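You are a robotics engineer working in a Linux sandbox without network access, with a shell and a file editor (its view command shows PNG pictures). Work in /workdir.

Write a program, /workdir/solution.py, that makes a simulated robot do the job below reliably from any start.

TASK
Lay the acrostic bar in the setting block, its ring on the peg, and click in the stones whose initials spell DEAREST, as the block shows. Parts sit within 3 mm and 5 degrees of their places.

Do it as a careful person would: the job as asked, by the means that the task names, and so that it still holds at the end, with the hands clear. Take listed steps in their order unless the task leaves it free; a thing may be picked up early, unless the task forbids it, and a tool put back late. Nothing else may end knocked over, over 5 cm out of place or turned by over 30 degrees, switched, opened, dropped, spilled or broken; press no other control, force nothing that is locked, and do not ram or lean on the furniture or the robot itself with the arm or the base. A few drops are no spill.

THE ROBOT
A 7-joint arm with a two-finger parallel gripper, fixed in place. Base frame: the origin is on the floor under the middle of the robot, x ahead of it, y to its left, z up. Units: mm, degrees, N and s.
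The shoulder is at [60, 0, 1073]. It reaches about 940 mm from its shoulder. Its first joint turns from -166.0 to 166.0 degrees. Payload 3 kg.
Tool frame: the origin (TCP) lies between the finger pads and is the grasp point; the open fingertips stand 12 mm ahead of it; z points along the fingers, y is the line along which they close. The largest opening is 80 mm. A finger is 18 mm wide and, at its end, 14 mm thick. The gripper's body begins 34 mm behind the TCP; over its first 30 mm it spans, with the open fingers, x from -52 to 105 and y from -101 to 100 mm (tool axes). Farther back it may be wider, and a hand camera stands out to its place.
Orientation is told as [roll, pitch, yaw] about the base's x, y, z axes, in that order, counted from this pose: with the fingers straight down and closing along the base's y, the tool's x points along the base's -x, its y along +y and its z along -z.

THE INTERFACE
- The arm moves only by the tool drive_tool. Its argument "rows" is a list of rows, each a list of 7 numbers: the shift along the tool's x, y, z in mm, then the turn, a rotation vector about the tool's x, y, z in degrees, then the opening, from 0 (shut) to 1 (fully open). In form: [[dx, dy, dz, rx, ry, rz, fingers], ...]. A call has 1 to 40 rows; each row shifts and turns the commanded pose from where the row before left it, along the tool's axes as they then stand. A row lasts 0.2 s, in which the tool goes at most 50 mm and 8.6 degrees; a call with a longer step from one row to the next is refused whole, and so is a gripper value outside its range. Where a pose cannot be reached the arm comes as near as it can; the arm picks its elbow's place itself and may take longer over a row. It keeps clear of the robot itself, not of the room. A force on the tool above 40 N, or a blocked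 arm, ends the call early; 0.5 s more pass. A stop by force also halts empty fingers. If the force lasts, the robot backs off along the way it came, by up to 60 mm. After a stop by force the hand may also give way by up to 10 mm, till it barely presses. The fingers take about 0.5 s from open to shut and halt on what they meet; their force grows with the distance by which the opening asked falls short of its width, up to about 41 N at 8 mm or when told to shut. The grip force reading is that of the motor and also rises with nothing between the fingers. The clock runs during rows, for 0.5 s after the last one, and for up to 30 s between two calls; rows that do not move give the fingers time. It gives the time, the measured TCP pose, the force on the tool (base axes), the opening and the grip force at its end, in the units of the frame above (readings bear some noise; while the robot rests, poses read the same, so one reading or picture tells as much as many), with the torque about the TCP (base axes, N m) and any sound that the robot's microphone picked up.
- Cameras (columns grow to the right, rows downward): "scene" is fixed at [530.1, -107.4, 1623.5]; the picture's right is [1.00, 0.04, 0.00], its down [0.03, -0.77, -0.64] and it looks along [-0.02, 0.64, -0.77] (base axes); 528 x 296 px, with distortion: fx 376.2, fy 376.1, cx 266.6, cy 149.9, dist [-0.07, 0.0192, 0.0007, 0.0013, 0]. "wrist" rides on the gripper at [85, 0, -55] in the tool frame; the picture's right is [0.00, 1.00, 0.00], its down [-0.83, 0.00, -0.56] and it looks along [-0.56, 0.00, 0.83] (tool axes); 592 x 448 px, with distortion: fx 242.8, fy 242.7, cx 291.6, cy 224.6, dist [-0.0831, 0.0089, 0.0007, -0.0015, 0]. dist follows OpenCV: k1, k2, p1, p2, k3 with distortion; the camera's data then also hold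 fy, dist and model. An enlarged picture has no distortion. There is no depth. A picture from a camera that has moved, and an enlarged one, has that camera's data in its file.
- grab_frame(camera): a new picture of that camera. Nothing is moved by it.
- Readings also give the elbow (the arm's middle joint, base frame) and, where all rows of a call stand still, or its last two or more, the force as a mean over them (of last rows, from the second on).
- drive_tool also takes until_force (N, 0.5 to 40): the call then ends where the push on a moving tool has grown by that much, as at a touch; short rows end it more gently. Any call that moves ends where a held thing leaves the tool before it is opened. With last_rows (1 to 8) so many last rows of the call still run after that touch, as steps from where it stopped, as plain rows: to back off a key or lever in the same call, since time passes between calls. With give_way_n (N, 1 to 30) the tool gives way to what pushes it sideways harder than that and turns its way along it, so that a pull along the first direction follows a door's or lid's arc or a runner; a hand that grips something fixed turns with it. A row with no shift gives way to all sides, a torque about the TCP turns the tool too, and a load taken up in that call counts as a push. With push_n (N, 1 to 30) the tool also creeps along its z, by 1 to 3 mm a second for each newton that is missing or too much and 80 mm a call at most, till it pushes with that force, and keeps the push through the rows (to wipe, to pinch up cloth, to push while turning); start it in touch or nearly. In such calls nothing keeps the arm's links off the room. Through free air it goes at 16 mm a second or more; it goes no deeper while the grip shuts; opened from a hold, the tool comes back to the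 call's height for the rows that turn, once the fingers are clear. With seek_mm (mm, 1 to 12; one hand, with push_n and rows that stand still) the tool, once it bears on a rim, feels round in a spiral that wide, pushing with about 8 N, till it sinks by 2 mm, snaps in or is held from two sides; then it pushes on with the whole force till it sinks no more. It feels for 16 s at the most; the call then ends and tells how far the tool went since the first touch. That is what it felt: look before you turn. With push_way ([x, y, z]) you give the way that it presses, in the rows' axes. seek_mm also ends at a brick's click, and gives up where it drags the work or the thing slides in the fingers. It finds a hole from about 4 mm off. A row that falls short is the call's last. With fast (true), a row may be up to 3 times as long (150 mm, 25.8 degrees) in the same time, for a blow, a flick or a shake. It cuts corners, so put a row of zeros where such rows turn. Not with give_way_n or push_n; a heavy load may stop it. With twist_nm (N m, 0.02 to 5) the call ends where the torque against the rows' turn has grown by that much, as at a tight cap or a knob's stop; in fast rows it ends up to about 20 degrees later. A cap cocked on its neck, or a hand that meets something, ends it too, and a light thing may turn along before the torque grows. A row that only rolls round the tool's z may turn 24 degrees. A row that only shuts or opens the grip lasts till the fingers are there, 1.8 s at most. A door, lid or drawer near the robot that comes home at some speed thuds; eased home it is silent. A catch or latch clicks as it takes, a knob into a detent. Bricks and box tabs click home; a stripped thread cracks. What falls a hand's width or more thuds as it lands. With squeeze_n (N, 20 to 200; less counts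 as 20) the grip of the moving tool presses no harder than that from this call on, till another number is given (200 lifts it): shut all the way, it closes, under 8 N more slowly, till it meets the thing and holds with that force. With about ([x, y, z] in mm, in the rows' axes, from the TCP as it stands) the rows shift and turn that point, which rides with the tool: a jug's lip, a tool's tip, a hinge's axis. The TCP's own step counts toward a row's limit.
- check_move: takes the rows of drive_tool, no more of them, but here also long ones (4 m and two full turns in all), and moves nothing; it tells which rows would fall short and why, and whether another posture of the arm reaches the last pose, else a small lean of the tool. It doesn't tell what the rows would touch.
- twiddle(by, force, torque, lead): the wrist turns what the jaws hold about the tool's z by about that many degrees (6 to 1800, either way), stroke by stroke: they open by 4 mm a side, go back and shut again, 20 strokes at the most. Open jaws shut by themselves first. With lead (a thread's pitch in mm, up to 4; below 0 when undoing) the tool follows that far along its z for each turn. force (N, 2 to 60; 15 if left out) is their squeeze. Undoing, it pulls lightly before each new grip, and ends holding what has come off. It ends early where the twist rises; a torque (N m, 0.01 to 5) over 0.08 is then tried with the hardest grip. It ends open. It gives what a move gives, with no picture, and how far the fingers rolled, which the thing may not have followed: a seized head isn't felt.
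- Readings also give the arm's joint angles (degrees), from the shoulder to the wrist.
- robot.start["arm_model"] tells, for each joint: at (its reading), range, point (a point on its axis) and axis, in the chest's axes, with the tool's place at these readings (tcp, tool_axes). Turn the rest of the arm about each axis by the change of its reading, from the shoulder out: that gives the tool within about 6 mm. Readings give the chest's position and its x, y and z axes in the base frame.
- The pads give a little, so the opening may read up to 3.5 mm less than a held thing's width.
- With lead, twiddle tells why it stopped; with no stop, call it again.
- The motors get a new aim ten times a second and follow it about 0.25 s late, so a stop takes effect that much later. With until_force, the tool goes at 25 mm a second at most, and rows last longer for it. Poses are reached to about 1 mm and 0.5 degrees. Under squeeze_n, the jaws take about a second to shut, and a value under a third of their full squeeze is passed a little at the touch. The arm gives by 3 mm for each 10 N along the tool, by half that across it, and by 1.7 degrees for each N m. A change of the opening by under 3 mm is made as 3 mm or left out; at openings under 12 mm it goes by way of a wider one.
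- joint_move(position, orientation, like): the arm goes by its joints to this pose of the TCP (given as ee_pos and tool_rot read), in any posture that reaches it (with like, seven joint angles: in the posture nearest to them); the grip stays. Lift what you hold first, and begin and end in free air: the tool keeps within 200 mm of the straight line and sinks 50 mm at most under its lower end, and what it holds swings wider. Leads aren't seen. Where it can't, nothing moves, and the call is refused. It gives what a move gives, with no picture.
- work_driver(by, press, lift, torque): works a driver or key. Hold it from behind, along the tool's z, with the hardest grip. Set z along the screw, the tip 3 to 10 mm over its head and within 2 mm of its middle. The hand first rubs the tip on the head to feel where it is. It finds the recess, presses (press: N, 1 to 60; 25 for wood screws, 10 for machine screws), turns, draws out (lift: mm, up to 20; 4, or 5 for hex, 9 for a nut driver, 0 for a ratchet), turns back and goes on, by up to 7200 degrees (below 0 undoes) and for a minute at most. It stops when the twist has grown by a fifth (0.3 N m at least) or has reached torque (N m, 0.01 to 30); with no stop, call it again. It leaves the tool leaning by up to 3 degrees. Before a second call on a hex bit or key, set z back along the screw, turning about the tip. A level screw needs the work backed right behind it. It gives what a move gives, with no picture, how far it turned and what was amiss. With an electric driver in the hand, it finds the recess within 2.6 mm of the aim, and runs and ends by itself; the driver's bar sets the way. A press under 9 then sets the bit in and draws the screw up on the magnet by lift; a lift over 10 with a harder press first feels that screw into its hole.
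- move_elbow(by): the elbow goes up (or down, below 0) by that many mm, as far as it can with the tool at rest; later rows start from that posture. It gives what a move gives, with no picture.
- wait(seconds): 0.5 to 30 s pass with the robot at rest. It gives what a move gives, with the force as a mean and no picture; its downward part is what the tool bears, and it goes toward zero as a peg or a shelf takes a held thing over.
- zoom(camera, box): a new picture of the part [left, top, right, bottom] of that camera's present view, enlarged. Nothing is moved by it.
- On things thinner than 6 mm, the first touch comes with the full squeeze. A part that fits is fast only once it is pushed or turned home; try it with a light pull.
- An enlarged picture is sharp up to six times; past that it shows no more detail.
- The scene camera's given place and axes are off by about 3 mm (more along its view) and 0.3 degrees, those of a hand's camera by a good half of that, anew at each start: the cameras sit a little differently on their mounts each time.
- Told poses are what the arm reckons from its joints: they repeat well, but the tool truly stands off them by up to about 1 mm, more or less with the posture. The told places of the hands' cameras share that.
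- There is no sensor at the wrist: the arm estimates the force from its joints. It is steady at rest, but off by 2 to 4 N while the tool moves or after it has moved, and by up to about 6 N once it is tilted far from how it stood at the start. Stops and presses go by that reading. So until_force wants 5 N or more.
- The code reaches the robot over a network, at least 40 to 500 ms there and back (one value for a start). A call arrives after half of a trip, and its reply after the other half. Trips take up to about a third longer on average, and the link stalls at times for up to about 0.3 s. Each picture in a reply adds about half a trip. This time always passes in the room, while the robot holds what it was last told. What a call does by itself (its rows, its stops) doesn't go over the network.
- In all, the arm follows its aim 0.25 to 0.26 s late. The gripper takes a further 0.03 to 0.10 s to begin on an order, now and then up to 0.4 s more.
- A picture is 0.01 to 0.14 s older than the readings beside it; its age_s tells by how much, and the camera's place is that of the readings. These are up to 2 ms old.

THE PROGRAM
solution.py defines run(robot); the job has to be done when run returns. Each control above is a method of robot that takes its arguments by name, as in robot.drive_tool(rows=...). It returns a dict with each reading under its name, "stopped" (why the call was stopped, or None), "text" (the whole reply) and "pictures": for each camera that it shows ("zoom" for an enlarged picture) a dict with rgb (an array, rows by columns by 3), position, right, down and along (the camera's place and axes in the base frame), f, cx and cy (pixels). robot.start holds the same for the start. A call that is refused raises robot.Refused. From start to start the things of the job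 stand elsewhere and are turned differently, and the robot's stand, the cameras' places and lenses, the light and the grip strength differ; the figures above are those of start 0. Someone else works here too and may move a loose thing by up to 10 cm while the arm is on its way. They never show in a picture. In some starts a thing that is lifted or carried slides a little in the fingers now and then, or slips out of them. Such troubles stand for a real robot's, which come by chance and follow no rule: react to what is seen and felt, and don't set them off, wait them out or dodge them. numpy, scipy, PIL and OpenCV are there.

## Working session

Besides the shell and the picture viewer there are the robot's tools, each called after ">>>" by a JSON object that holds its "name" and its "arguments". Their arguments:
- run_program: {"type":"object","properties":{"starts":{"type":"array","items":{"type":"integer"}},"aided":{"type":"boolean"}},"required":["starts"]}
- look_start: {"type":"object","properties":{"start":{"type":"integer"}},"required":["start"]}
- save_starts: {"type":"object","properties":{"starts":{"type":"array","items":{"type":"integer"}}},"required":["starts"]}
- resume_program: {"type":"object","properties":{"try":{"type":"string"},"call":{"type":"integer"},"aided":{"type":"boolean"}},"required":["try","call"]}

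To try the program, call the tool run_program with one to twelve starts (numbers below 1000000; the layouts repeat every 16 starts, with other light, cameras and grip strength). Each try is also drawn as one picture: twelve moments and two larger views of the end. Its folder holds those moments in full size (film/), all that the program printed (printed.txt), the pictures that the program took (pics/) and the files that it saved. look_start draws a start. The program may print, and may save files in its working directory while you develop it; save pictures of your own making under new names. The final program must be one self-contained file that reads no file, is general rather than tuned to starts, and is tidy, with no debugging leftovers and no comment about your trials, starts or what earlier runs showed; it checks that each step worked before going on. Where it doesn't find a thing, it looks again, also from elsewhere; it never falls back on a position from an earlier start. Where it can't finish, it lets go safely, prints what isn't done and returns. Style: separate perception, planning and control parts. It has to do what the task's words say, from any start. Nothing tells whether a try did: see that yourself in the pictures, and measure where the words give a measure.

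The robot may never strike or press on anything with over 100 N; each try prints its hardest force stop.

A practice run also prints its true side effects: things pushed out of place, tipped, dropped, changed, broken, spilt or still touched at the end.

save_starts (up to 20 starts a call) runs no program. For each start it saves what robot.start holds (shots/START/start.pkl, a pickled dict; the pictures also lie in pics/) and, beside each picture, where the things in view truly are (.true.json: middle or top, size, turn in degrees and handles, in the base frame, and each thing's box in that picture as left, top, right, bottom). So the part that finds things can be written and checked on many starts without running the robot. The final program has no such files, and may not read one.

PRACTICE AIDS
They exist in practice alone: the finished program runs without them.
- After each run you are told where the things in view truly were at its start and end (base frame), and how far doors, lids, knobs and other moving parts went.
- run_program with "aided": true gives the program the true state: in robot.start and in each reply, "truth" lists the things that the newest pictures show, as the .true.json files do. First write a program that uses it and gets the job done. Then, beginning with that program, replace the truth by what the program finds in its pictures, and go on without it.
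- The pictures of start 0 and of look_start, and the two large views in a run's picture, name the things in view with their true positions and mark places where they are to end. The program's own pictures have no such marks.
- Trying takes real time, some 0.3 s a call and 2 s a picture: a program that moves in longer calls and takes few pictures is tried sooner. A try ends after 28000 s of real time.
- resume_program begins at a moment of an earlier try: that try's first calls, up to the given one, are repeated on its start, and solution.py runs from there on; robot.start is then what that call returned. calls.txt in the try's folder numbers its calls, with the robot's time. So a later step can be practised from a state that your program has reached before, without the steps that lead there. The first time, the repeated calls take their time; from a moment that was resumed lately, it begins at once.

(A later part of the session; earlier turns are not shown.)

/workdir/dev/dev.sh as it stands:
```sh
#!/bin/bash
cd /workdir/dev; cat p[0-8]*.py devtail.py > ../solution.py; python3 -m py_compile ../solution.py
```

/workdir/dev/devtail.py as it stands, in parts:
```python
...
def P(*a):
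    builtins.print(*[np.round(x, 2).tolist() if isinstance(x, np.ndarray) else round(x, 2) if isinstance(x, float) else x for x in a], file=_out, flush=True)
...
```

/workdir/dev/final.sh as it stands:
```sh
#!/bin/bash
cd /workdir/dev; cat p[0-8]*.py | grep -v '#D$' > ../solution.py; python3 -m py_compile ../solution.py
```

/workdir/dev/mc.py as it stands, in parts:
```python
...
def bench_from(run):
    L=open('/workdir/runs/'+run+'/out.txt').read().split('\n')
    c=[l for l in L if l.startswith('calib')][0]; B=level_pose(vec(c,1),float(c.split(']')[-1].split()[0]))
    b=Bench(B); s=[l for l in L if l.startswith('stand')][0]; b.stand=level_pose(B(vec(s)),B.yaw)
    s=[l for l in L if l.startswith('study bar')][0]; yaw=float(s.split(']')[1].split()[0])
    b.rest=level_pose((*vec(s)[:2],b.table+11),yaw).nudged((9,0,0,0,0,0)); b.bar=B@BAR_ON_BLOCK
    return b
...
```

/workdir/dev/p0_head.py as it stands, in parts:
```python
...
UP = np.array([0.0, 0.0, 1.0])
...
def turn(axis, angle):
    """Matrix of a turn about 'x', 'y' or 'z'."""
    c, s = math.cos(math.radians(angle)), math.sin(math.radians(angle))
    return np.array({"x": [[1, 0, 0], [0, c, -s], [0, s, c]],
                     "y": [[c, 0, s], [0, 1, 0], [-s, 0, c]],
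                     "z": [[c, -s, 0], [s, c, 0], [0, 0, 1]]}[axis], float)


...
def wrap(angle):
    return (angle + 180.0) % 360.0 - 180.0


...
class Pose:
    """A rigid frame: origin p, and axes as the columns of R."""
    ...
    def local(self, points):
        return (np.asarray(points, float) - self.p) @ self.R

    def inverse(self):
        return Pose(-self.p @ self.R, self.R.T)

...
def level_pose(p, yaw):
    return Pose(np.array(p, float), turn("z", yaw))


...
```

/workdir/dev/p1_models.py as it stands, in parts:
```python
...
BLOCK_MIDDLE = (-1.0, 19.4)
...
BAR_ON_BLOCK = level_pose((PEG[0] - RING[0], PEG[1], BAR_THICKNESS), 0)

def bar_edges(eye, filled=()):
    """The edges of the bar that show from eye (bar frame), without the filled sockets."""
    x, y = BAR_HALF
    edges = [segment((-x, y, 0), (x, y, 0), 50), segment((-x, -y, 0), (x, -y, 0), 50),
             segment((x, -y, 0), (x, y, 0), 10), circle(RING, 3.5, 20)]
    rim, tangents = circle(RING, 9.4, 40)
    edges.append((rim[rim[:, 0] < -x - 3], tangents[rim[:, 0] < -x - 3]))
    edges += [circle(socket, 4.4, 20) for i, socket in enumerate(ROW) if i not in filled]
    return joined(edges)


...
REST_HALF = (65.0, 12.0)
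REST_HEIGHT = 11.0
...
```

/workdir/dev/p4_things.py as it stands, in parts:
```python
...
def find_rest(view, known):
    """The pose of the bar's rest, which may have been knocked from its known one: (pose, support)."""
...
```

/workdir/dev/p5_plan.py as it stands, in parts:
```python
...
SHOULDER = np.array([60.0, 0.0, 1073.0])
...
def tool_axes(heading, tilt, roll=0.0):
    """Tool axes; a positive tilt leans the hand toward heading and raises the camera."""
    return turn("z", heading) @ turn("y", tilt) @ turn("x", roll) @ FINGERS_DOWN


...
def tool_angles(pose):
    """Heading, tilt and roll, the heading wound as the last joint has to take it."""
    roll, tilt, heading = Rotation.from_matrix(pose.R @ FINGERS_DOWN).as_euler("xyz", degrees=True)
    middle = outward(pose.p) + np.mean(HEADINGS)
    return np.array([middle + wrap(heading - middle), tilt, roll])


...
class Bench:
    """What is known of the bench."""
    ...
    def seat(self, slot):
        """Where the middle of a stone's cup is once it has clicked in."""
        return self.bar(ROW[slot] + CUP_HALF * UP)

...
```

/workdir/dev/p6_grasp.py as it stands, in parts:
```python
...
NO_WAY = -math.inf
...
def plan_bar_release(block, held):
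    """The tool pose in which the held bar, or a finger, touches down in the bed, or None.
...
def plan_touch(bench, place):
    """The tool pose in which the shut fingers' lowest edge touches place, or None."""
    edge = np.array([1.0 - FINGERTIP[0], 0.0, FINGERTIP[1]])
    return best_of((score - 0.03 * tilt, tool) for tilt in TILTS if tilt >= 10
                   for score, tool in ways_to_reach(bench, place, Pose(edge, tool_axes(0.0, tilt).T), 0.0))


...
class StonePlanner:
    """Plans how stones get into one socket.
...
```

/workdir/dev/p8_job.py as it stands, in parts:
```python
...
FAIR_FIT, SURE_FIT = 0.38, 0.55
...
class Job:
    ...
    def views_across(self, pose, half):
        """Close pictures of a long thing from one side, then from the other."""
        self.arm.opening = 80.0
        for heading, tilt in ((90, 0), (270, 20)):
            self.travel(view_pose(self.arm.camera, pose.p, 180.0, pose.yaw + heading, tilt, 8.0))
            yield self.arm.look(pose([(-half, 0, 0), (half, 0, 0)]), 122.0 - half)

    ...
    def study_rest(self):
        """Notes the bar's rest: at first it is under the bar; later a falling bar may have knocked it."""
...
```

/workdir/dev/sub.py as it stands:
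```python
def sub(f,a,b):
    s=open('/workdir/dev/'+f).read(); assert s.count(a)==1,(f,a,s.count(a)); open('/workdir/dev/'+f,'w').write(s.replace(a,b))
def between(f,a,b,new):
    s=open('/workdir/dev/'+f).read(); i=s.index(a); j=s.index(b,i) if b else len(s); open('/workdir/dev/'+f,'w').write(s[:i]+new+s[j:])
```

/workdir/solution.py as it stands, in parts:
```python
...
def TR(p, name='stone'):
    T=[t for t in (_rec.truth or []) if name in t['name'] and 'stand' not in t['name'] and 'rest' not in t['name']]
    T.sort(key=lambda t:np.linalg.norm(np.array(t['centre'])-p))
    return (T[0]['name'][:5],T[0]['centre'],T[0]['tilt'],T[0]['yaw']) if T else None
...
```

```bash
cd /workdir/dev; ./final.sh; cd ..; wc solution.py; python3 -m pyflakes solution.py 2>&1 | head; python3 - <<'E'
import ast,re,collections
src=open('/workdir/solution.py').read(); t=ast.parse(src)
names=collections.Counter()
for n in ast.walk(t):
    if isinstance(n,ast.Name) and isinstance(n.ctx,ast.Load): names[n.id]+=1
    if isinstance(n,ast.Attribute) and isinstance(n.ctx,ast.Load): names[n.attr]+=1
defs=[]
for n in ast.walk(t):
    if isinstance(n,(ast.FunctionDef,ast.ClassDef)): defs.append(n.name)
    if isinstance(n,ast.Name) and isinstance(n.ctx,ast.Store): defs.append(n.id)
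    if isinstance(n,ast.Attribute) and isinstance(n.ctx,ast.Store): defs.append(n.attr)
    if isinstance(n,(ast.Import,ast.ImportFrom)): defs+=[a.asname or a.name for a in n.names]
print('unused',sorted({d for d in defs if not names[d] and not d.startswith('__')}))
# unused locals / args
for f in ast.walk(t):
    if isinstance(f,ast.FunctionDef):
        loads={n.id for n in ast.walk(f) if isinstance(n,ast.Name) and isinstance(n.ctx,ast.Load)}
        st={n.id for n in ast.walk(f) if isinstance(n,ast.Name) and isinstance(n.ctx,ast.Store)}|{a.arg for a in f.args.args}
        u=[x for x in st-loads if not x.startswith('_') and x!='self']
        if u: print(f.name,u)
print('long',[(i+1,len(l)) for i,l in enumerate(src.split('\n')) if len(l)>120])
print(re.findall(r'.*(?:\bP\(|TR\(|traceback|open\(|Recorder|truth).*',src))
E
grep -n "print(" solution.py; grep -c '' solution.py; grep -n "#" solution.py | grep -v "=====" | cut -c1-150
```

```text
 1857 10118 83642 solution.py
python3.13: No module named pyflakes
unused ['_', 'run']
bar_edges ['eye']
long []
[]
1828:                print(f"Setback: {trouble}")
1857:    print("Not done: " + "; ".join(undone) + "." if undone else "The bar is laid and spells DEAREST.")
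1857
17:# Geometry
103:# Part models
110:# Stone: origin in the middle of the cup, z from the pin to the gem.
113:STONE_PROFILE = np.array([(-9.0, 1.9), (-7.9, 2.95), (-4.0, 2.95), (-3.95, 7.5),   # (z, radius)
201:# The leans in which a stone can rest: on its pin, on pin and cup, on its side, on the gem's
202:# flank, on the gem's top.
206:# Block: origin at the middle dot of its legend, x from D to T, y toward the bar's bed.
218:# Bar: origin on its top at the middle socket, the ring toward -x.
236:# The rest on which the bar lies at first, a slab with two posts: origin between the posts' tops.
246:# Stone stand: origin in the middle of its top, the name strip toward -y.
260:# Perception: pictures and edge fitting
263:EDGE_STEP = 0.03    # a step of this share of the brightness counts as half an edge
451:# Perception: colours, the setting block, the hand camera's mount
454:# Direction of each colour in the plane of redness and yellowness.
546:# Perception: the bar, the stand and the stones
771:# Planning: reach, room for the hand, routes
775:FULL_STRETCH = 714.5        # the wrist is kept this near to the shoulder
776:HEADINGS = (-102.0, 190.0)  # what the last joint allows, counted from the arm's direction
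777:TRAVEL_HEIGHT = 42.0        # over the table, for the lowest point of hand and load
778:PACES = (35.0, 12.0)        # mm a row: empty, and with a load, which then rolls less if it slips
779:FINGERTIP = (9.0, 12.0)     # a fingertip's corner along the tool's x and z
781:# The table's back and back corners, where other things stand, as (left, right, front, height) in
782:# the block's frame.
978:# Planning: views, grasps and places
981:BAR_HOLDS = (-15, -35, 10, 30, -50, 50)         # along the bar, between the guides of its bed
982:BAR_OPENINGS = (36.0, 33.0, 30.0, 28.5, 27.0)   # to go down round the bar
984:STONE_OPENING = 23.0    # to go down round a stone
985:STONE_RELEASE = 18.5    # to let go of one between its neighbours
987:TURNING_HOLD = np.array([-3.0, 0.0, 8.8])   # a stone's middle, for tilting it either way near the table
988:CORNER_HOLDS = grid((-6, 6, 5), (0, 0, 1), (8, 10.5, 2))    # the same, for getting one out of a tight place
1215:# Control: the arm
1218:TOUCH = 8.0     # N: a push that counts as a touch
1329:# Control: the job
1332:# Views as (heading from the arm's direction, tilt, distance, dip).
1339:WORK_AREA = ((-400.0, -260.0), (400.0, 125.0))      # where stones are sought (block frame)
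1340:STRAY_AREA = ((-250.0, 125.0), (250.0, 320.0))      # and also, once one has gone astray
1342:PUSHES = (16.0,)                # with the stone between the pads, where a harder push lets it slide
1343:PRESSES = (24.0, 30.0, 35.0)    # with the shut fingers on its gem
1360:    # ---- moving
1384:    # ---- finding things
1522:    # ---- the bar
1600:        if bench.bar.lean > 4.0:    # the lower finger needs room to open
1670:    # ---- the stones
1817:    # ---- the whole
1827:            except Exception as trouble:    # a setback, a refused call or a picture that makes no sense
```

```bash
cd /workdir/dev; grep -v '^ #' ../runs/026_start263/out.txt | cut -c1-150 | sed -n '8,140p'
```

```text
bar release [-44.73, 0.3, 14.01] 714.27 -0.49 [0.42, 0.45, -0.49]
bed view 0.66 [0.4, 0.04, -0.25]
check bar [[0.12, -0.44, -0.11], [0.13, -0.07, -1.16]] 0.63 0.8 None
=== slot 0
measure [424.06, 552.51, 767.87] 179.36 -2.88 0.62 None None
measure [720.35, 370.55, 768.84] 0.1 0.55 0.76 topaz None
grasp [190.0, 35.0, 0.0] 523.78 -13.0 False 23.0
measure [424.39, 552.73, 767.92] 179.76 -131.68 0.75 None None
place [466.93, 670.22, 776.29] [-21.62, -13.0, 0.0]
measure [472.23, 669.62, 768.49] 132.02 -27.1 0.63 None None
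grasp [152.9, -10.0, 0.0] 708.36 32.02 False 23.0
measure [472.45, 669.13, 768.4] 130.99 -27.47 0.71 diamond None
place [469.52, 669.19, 776.46] [158.38, 32.02, 0.0]
measure [471.94, 668.16, 767.54] 89.16 -22.44 0.61 diamond None
grasp [157.56, -10.0, 0.0] 710.23 33.16 False 23.0
measure [472.03, 668.03, 767.38] 89.57 -21.94 0.71 diamond None
place [469.35, 669.26, 777.06] [158.38, 33.16, 0.0]
measure [470.51, 669.3, 767.98] 41.27 -21.07 0.68 diamond None
grasp [158.93, -1.27, 0.0] 704.19 40 True 23.0
measure [470.3, 669.31, 767.88] 41.53 -20.68 0.73 diamond None
held [-4.41, -0.03, 11.5] [-4.54, 0.0, 11.82] 1.27 0.69
bar local [-0.41, 0.22, -0.01] 0.4 [192.03, 40.0, 0.0] 688.29
entered [0.3, 0.27, 0.84]
set? [0.24, -0.78, 0.58] 0.51 0.68 None
=== slot 1
measure [720.72, 516.03, 768.89] 0.23 -6.91 0.76 emerald None
measure [695.17, 450.17, 768.92] 0.27 15.26 0.76 emerald None
grasp [170.0, 30.0, 0.0] 639.95 30 True 23.0
measure [695.1, 450.26, 768.95] 0.22 -17.98 0.77 emerald None
held [-4.29, -0.22, 11.13] [-4.64, 0.0, 11.05] 0.34 0.7
bar local [0.2, 0.25, -0.01] 0.29 [177.03, 30.0, 0.0] 714.27
entered [0.1, 1.11, 1.61]
set? [-0.03, 1.22, 0.55] 0.31 0.75 None
=== slot 2
measure [519.85, 750.36, 768.84] 2.41 81.77 0.75 amethyst None
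grasp [220.0, 35.0, 0.0] 711.52 35 True 23.0
measure [519.99, 750.56, 768.88] 0.43 -25.79 0.8 amethyst None
SETBACK stopped in row 9: the held thing left the tool; the commanded pose is now the measured one 
measure [552.02, 695.89, 767.55] 88.03 -54.9 0.11234099 topaz None
measure [540.27, 699.45, 769.09] 15.62 -132.76 0.11218433 jet None
measure [525.71, 752.71, 768.3] 131.49 119.59 0.68 None None
measure [559.39, 595.21, 779.47] 135.21 72.11 0.15503915 None None
measure [581.55, 594.52, 778.94] 43.79 8.09 0.13193326 jet None
measure [607.85, 543.34, 779.43] 133.1 -65.19 0.1666883 None None
measure [586.97, 536.68, 767.46] 89.37 40.55 0.1329292 topaz None
grasp [209.59, 40.0, 0.0] 714.22 40 False 25
measure [525.83, 752.37, 768.27] 131.12 119.42 0.69 None None
place [465.22, 670.9, 776.42] [158.38, 40.0, -0.0]
measure [471.08, 668.61, 768.36] 133.88 70.0 0.64 None None
grasp [235.0, 10.0, 0.0] 672.3 10 False 24
measure [471.16, 668.81, 768.5] 133.79 69.17 0.6 amethyst None
place [472.82, 667.89, 777.63] [158.38, 10.0, 0.0]
measure [473.65, 671.27, 768.36] 132.89 -44.43 0.62 None None
grasp [135.57, -10.0, 0.0] 699.06 32.89 False 23.0
measure [474.0, 670.61, 768.5] 131.2 -44.05 0.7 amethyst None
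place [469.39, 669.25, 776.43] [158.38, 32.89, 0.0]
measure [471.67, 669.2, 767.51] 89.64 -22.14 0.65 amethyst None
grasp [157.86, -10.0, 0.0] 711.13 33.64 False 23.0
measure [471.44, 669.31, 767.41] 89.44 -21.48 0.76 amethyst None
place [469.28, 669.29, 777.04] [158.38, 33.64, 0.0]
measure [471.15, 669.21, 767.9] 41.44 -21.61 0.75 amethyst None
grasp [158.39, -11.44, 0.0] 712.65 30 True 23.0
measure [470.26, 669.77, 768.1] 46.27 -22.4 0.69 amethyst None
held [-3.81, -0.05, 10.81] [-4.64, 0.0, 11.05] -0.11 0.72
bar local [0.02, 0.43, -0.02] 0.6 [177.03, 30.0, 0.0] 711.14
entered [-0.39, -0.01, 0.75]
set? [-0.33, 0.44, 0.58] 0.16 0.75 None
=== slot 3
measure [827.3, 441.39, 768.78] 1.22 11.4 0.79 ruby None
grasp [210.0, 35.0, 0.0] 712.91 35 True 23.0
measure [827.48, 441.29, 768.81] 0.04 1.81 0.84 ruby None
held [-4.19, -0.05, 11.34] [-4.58, 0.0, 11.44] 0.22 0.74
bar local [-0.16, 0.26, -0.01] 0.56 [171.03, 35.0, 0.0] 710.53
entered [0.68, 0.86, 4.1]
held [-4.13, -0.13, 11.33] [-4.19, -0.0, 11.34] 0.35 0.73
bar local [-0.15, 0.31, -0.01] 0.58 [171.03, 35.0, 0.0] 710.46
entered [0.24, 0.07, 1.45]
set? [0.18, 0.26, 0.02] 0.1 0.77 None
=== slot 4
grasp [200.0, 30.0, 0.0] 678.98 30 True 23.0
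measure [720.7, 515.98, 768.96] 0.2 -16.21 0.77 emerald None
held [-4.53, 0.14, 10.98] [-4.64, 0.0, 11.05] 0.16 0.7
bar local [-0.04, 0.16, -0.01] 0.61 [171.03, 30.0, 0.0] 713.17
entered [0.09, 0.19, 1.53]
set? [-0.44, 0.49, 0.67] 0.28 0.77 None
=== slot 5
measure [390.98, 732.79, 768.87] 0.3 -21.74 0.79 sapphire None
grasp [190.0, 30.0, 0.0] 676.96 30 True 23.0
measure [390.87, 732.76, 768.97] 0.22 -25.13 0.82 sapphire None
held [-4.6, 0.23, 10.88] [-4.64, 0.0, 11.05] 0.06 0.71
bar local [-0.12, -0.05, -0.0] 0.59 [171.03, 30.0, 0.0] 711.18
entered [-0.06, 0.26, 1.67]
set? [-0.2, 0.14, 0.57] 0.27 0.77 None
=== slot 6
grasp [150.0, 30.0, 0.0] 635.99 30 True 23.0
measure [720.23, 370.29, 768.94] 0.28 38.56 0.75 topaz None
held [-4.52, 0.06, 10.67] [-4.64, 0.0, 11.05] -0.15 0.68
bar local [0.19, -0.16, -0.01] 0.65 [168.03, 30.0, 0.0] 713.55
entered [0.3, -0.11, 1.0]
set? [0.19, -0.02, 0.03] 0.08 0.7 None
bed view 0.67 [0.23, 0.16, -0.07]
check bar [[-0.15, -0.97, 0.41], [-0.15, 1.24, -1.66]] 0.7 0.74 None
```

```bash
cd /workdir/dev; python3 - <<'E'
from sub import *
sub('p1_models.py','''def bar_edges(eye, filled=()):
    """The edges of the bar that show from eye (bar frame), without the filled sockets."""''','''def bar_edges(_eye, filled):
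    """The edges of the bar's top, without the filled sockets."""''')
E
cat > b19.py <<'E'
from mc import *
seen={}
for f in sorted(glob.glob('../runs/02[036]_*/out.txt')):
    run=f.split('/')[-2]; k=int(run.split('start')[1])%16
    if k in seen: continue
    try: b=bench_from(run)
    except Exception: continue
    m=b.block((*BLOCK_MIDDLE,0)); seen[k]=np.round(m[:2]@turn('z',-45)[:2,:2]).tolist(),round(b.block.yaw,1),round(b.table,1)
print(sorted(seen.items()))
for d in (625,675,875,900,925):
  for lat in (-150,0,100,200):
    B=level_pose(turn('z',-45)@(lat,d-19.4,778),-45); b=Bench(B); b.bar=B@BAR_ON_BLOCK
    held=Pose(np.array([-15,0,7.4]),tool_axes(0,0)).inverse(); t=plan_bar_release(B,held)
    out=[]
    for slot in (0,3,6):
        b.filled=set(range(slot)); pl=StonePlanner(b,slot); out.append([k for k,v in pl.settings.items() if v>NO_WAY][:1]+[plan_touch(b,b.seat(slot)+8*UP) is not None])
    print(d,lat,t and round(tool_angles(t)[2]),out)
E
python3 b19.py
```

```text
[(0, ([50.0, 825.0], -45.1, np.float64(760.1))), (1, ([50.0, 825.0], -44.9, np.float64(760.5))), (2, ([99.0, 825.0], -44.9, np.float64(760.9))), (3, ([99.0, 876.0], -44.3, np.float64(759.0))), (4, ([-50.0, 725.0], -45.1, np.float64(761.5))), (5, ([100.0, 725.0], -44.9, np.float64(760.9))), (6, ([150.0, 825.0], -45.0, np.float64(760.2))), (7, ([-0.0, 875.0], -45.2, np.float64(760.8))), (8, ([-50.0, 825.0], -44.9, np.float64(760.1))), (9, ([50.0, 825.0], -45.1, np.float64(761.3))), (10, ([50.0, 725.0], -45.0, np.float64(760.8))), (11, ([100.0, 825.0], -44.9, np.float64(760.3))), (12, ([690.0, 478.0], -90.2, np.float64(762.3))), (13, ([-50.0, 775.0], -45.4, np.float64(762.4))), (14, ([0.0, 776.0], -45.0, np.float64(761.4))), (15, ([0.0, 775.0], -44.8, np.float64(760.8)))]
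625 -150 None [[-15, True], [-15, True], [-15, True]]
625 0 0 [[-15, True], [-15, True], [-15, True]]
625 100 0 [[-15, True], [-15, True], [-15, True]]
625 200 0 [[-15, True], [-15, True], [-15, True]]
675 -150 None [[-15, True], [-15, True], [-15, True]]
675 0 0 [[-15, True], [-15, True], [-15, True]]
675 100 0 [[-15, True], [-15, True], [-15, True]]
675 200 0 [[-15, True], [-15, True], [-15, True]]
875 -150 None [[35, True], [True], [True]]
875 0 14 [[20, True], [20, True], [20, True]]
875 100 14 [[-15, True], [20, True], [25, True]]
875 200 18 [[20, True], [25, True], [40, True]]
900 -150 None [[False], [True], [True]]
900 0 23 [[30, True], [True], [True]]
900 100 23 [[25, True], [True], [True]]
900 200 None [[30, True], [True], [False]]
925 -150 None [[False], [False], [False]]
925 0 None [[False], [True], [True]]
925 100 None [[40, True], [True], [False]]
925 200 None [[False], [False], [False]]
```

```bash
cd /workdir/dev; cat > b20.py <<'E'
from mc import *
for yaw in (-45,-90,-135):
 for d in (775,825,875):
  for lat in range(-250,251,50):
    m=turn('z',yaw)@(lat,d,778); r=np.hypot(*(m-SHOULDER)[:2])
    if not 790<r<850: continue
    B=level_pose(turn('z',yaw)@(lat+1,d-19.4,778),yaw); b=Bench(B); b.bar=B@BAR_ON_BLOCK
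    ts=[plan_bar_release(B,Pose(np.array([a,0,7.4]),tool_axes(f,0)).inverse()) for a in (-15,) for f in (0,180)]
    out=[]
    for slot in (0,3,6):
        b.filled=set(range(slot)); pl=StonePlanner(b,slot); out.append(([k for k,v in pl.settings.items() if v>NO_WAY][:1] or ['X'])+[int(plan_touch(b,b.seat(slot)+8*UP) is not None)])
    print(yaw,d,lat,round(r),[t and round(tool_angles(t)[2]) for t in ts],out)
E
python3 b20.py
```

```text
-45 825 -250 835 [None, -17] [[25, 1], ['X', 1], [-15, 1]]
-45 825 -200 819 [None, -11] [[20, 1], [-15, 1], [-15, 1]]
-45 825 -150 806 [None, -7] [[-15, 1], [-15, 1], [-15, 1]]
-45 825 -100 795 [3, -3] [[-15, 1], [-15, 1], [-15, 1]]
-45 825 200 798 [3, -3] [[-15, 1], [-15, 1], [-15, 1]]
-45 825 250 810 [6, -6] [[-15, 1], [-15, 1], [20, 1]]
-45 875 -100 845 [19, -19] [[25, 1], ['X', 1], [25, 1]]
-45 875 -50 838 [16, -16] [[25, 1], [25, 1], [20, 1]]
-45 875 0 834 [14, -14] [[20, 1], [20, 1], [20, 1]]
-45 875 50 833 [14, -14] [[20, 1], [20, 1], [20, 1]]
-45 875 100 835 [14, -14] [[-15, 1], [20, 1], [25, 1]]
-45 875 150 839 [16, -16] [[20, 1], [25, 1], [30, 1]]
-45 875 200 847 [18, -18] [[20, 1], [25, 1], [40, 1]]
-90 825 -250 805 [None, -7] [[-15, 1], [-15, 1], [-15, 1]]
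-90 825 -200 791 [None, -2] [[-15, 1], [-15, 1], [-15, 1]]
-90 825 200 791 [1, -1] [[-15, 1], [-15, 1], [-15, 1]]
-90 825 250 805 [5, -5] [[-15, 1], [-15, 1], [-15, 1]]
-90 875 -200 839 [None, -17] [[25, 1], ['X', 1], [20, 1]]
-90 875 -150 829 [13, -13] [[20, 1], [20, 1], [-15, 1]]
-90 875 -100 821 [11, -11] [[-15, 1], [20, 1], [-15, 1]]
-90 875 -50 817 [9, -9] [[-15, 1], [-15, 1], [-15, 1]]
-90 875 0 815 [9, -9] [[-15, 1], [-15, 1], [-15, 1]]
-90 875 50 817 [9, -9] [[-15, 1], [-15, 1], [-15, 1]]
-90 875 100 821 [10, -10] [[-15, 1], [-15, 1], [20, 1]]
-90 875 150 829 [12, -12] [[-15, 1], [20, 1], [25, 1]]
-90 875 200 839 [16, -16] [[-15, 1], [20, 1], [30, 1]]
-135 825 -250 810 [None, -8] [[-15, 1], [-15, 1], [-15, 1]]
-135 825 -200 798 [4, -4] [[-15, 1], [-15, 1], [-15, 1]]
-135 825 100 795 [2, -2] [[-15, 1], [-15, 1], [-15, 1]]
-135 825 150 806 [5, -5] [[-15, 1], [-15, 1], [-15, 1]]
-135 825 200 819 [9, -9] [[-15, 1], [-15, 1], [20, 1]]
-135 825 250 835 [14, -14] [[-15, 1], [20, 1], [30, 1]]
-135 875 -200 847 [20, -20] [[30, 1], ['X', 1], [25, 1]]
-135 875 -150 839 [17, -17] [[25, 1], [30, 1], [20, 1]]
-135 875 -100 835 [15, -15] [[20, 1], [25, 1], [20, 1]]
-135 875 -50 833 [14, -14] [[20, 1], [20, 1], [20, 1]]
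-135 875 0 834 [14, -14] [[-15, 1], [20, 1], [25, 1]]
-135 875 50 838 [15, -15] [[-15, 1], [20, 1], [25, 1]]
-135 875 100 845 [18, -18] [[20, 1], [25, 1], [30, 1]]
```

```bash
cd /workdir/runs; ls | wc -l; cat 0{1[0-9],2[0-3],26}_*/printed.txt 2>/dev/null | grep -E "Setback|Not done" | sed 's/row [0-9]*/row N/' | cut -c1-110 | sort | uniq -c | sort -rn; for f in 0{1[0-9],2[0-3],26}_*/out.txt; do grep -m1 '^study bar' $f | awk -v f=$f '{gsub(/[\[\],]/,""); if ($5<772 || $5>777) print f,$0}'; done | cut -c1-150
```

```text
112
     33 Setback: the stone cannot be gripped where it lies
     21 Setback: stopped in row N: the held thing left the tool; the commanded pose is now the measured one
     13 Setback: 'NoneType' object is not callable
      8 Setback: stopped on the way: stopped in row N: the held thing left the tool; the commanded pose is now the mea
      7 Setback: the fingers did not get the stone
      5 Setback: the stone is not where it was
      4 Not done: the bar is not laid; no stone is set.
      3 Setback: the bar does not lie in its bed
      1 Setback: the stone is not where it was.
      1 Setback: the fingers did not get the stone.
      1 Setback: the block is out of reach
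      1 Setback: the bar slipped out
      1 Not done: the topaz in socket 7 has not clicked in.
      1 Not done: the emerald in socket 5 has not clicked in.
      1 Not done: the emerald in socket 2 has not clicked in.
      1 Not done: the diamond in socket 1 has not clicked in.
      1 Not done: the bar is not laid; no stone is set; the hand is not back at its start.
016_start212/out.txt study bar 482.68 559.16 782.03 -44.75 0.26 0.78 None
017_start163/out.txt study bar 696.35 560.31 783.34 -43.94 8.36 0.7 None
019_start226/out.txt study bar 660.9 523.08 781.53 -44.62 0.48 0.75 None
020_start243/out.txt study bar 630.87 476.4 771.17 -43.39 0.6 0.78 None
021_start238/out.txt study bar 555.44 558.62 781.93 -44.64 0.33 0.83 None
```

```bash
cd /workdir/dev; python3 - <<'E'
from sub import *
between('p8_job.py','    def study_rest','    def take_bar','''    def study_rest(self):
        """Notes the bar's rest: at first it is under the bar, but a bar that fell may have knocked it."""
        bench = self.bench
        guess = bench.rest or level_pose((*bench.bar.p[:2], bench.table + REST_HEIGHT), bench.bar.yaw)
        if bench.bar.p[2] > guess.p[2]:
            bench.rest = guess
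            return
        for view in self.views_across(guess, REST_HALF[0]):
            rest, support = find_rest(view, guess)
            P('study rest', guess.local(rest.p), wrap(rest.yaw - guess.yaw), support)  #D
            if support > FAIR_FIT:
                bench.rest = rest
                return

''')
E
./dev.sh; sed -n '38,48p' ../runs/023_start249/calls.txt | cut -c1-160
```

```text
38 44.6 s drive_tool
39 44.6 s zoom
40 46.0 s drive_tool
41 47.2 s drive_tool
42 48.8 s drive_tool
43 50.3 s drive_tool
44 52.8 s drive_tool
45 61.5 s drive_tool
46 62.4 s drive_tool
47 62.5 s zoom
48 62.6 s zoom
```

>>> {"name": "resume_program", "arguments": {"try": "023_start249", "call": 44}}

```text
start 249: the program ran to its end; ended at 524 s after 298 calls; force stops 0; side effects: none; picture: runs/027_start249/film.png
truly, at the start (base frame, mm): acrostic bar middle [550.0, 505.0, 774.0], turned -37.0 degrees; sapphire stone middle [461.0, 594.0, 769.0], turned 160.0 degrees; emerald stone middle [391.0, 651.0, 769.0], turned 57.0 degrees; ruby stone middle [569.0, 346.0, 769.0], turned -133.0 degrees; topaz stone middle [729.0, 437.0, 769.0], turned 81.0 degrees; diamond stone middle [761.0, 412.0, 769.0], turned 177.0 degrees; emerald stone middle [705.0, 285.0, 769.0], turned 149.0 degrees; amethyst stone middle [669.0, 369.0, 769.0], turned -120.0 degrees
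truly, at the end (base frame, mm): acrostic bar middle [624.0, 560.0, 781.0], turned -45.0 degrees; sapphire stone middle [664.0, 521.0, 788.0], turned 137.0 degrees; emerald stone middle [647.0, 537.0, 788.0], turned 39.0 degrees; ruby stone middle [631.0, 553.0, 788.0], turned -60.0 degrees; topaz stone middle [680.0, 505.0, 788.0], turned 83.0 degrees; diamond stone middle [582.0, 602.0, 788.0], turned 155.0 degrees; emerald stone middle [598.0, 586.0, 788.0], turned 178.0 degrees; amethyst stone middle [615.0, 569.0, 788.0], turned -115.0 degrees; setting block middle [619.0, 548.0, 773.0], turned -45.0 degrees; bar rest middle [541.0, 483.0, 765.0], turned -49.0 degrees; stone stand middle [518.0, 448.0, 765.0], turned -45.0 degrees; coral stone middle [573.0, 400.0, 774.0], turned -45.0 degrees; jet stone middle [445.0, 528.0, 774.0], turned -45.0 degrees; ochre-inked charm middle [717.0, 642.0, 764.0], turned -6.0 degrees; navy backing disc middle [815.0, 546.0, 760.0], turned -45.0 degrees; ink-stained scrap paper middle [804.0, 614.0, 760.0], its own corners [[694.0, 621.0, 760.0], [811.0, 504.0, 763.0], [915.0, 606.0, 760.0], [798.0, 724.0, 763.0]], 100% lying open
truly, parts that move: punch drawer slides from 0 (shut) to 135 (open) mm: 0 at the start, 0 to 0 on the way, 0 at the end; punch lever turns from -18 (shut) to 8 (open) degrees: -18 at the start, -18 to -18 on the way, -18 at the end; punch ram slides from -18 (shut) to 8 (open) mm: -17.6 at the start, -17.6 to -17.6 on the way, -17.6 at the end
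Setback: the bar does not lie in its bed
Setback: stopped in row 19: the held thing left the tool; the commanded pose is now the measured one
The bar is laid and spells DEAREST.
```

```bash
cd /workdir/dev; ./final.sh; cp ../solution.py ../tmp/final_v1.py; grep -nE '\bP\(|Recorder|traceback|open\(' ../solution.py; tail -8 ../solution.py; md5sum ../solution.py
```

```text
def run(robot):
    job = Job(robot)
    undone = job.work()
    if not job.withdraw():
        undone.append("the hand is not back at its start")
    print("Not done: " + "; ".join(undone) + "." if undone else "The bar is laid and spells DEAREST.")
027372babc404b23e628146632d7a1c3  ../solution.py
```

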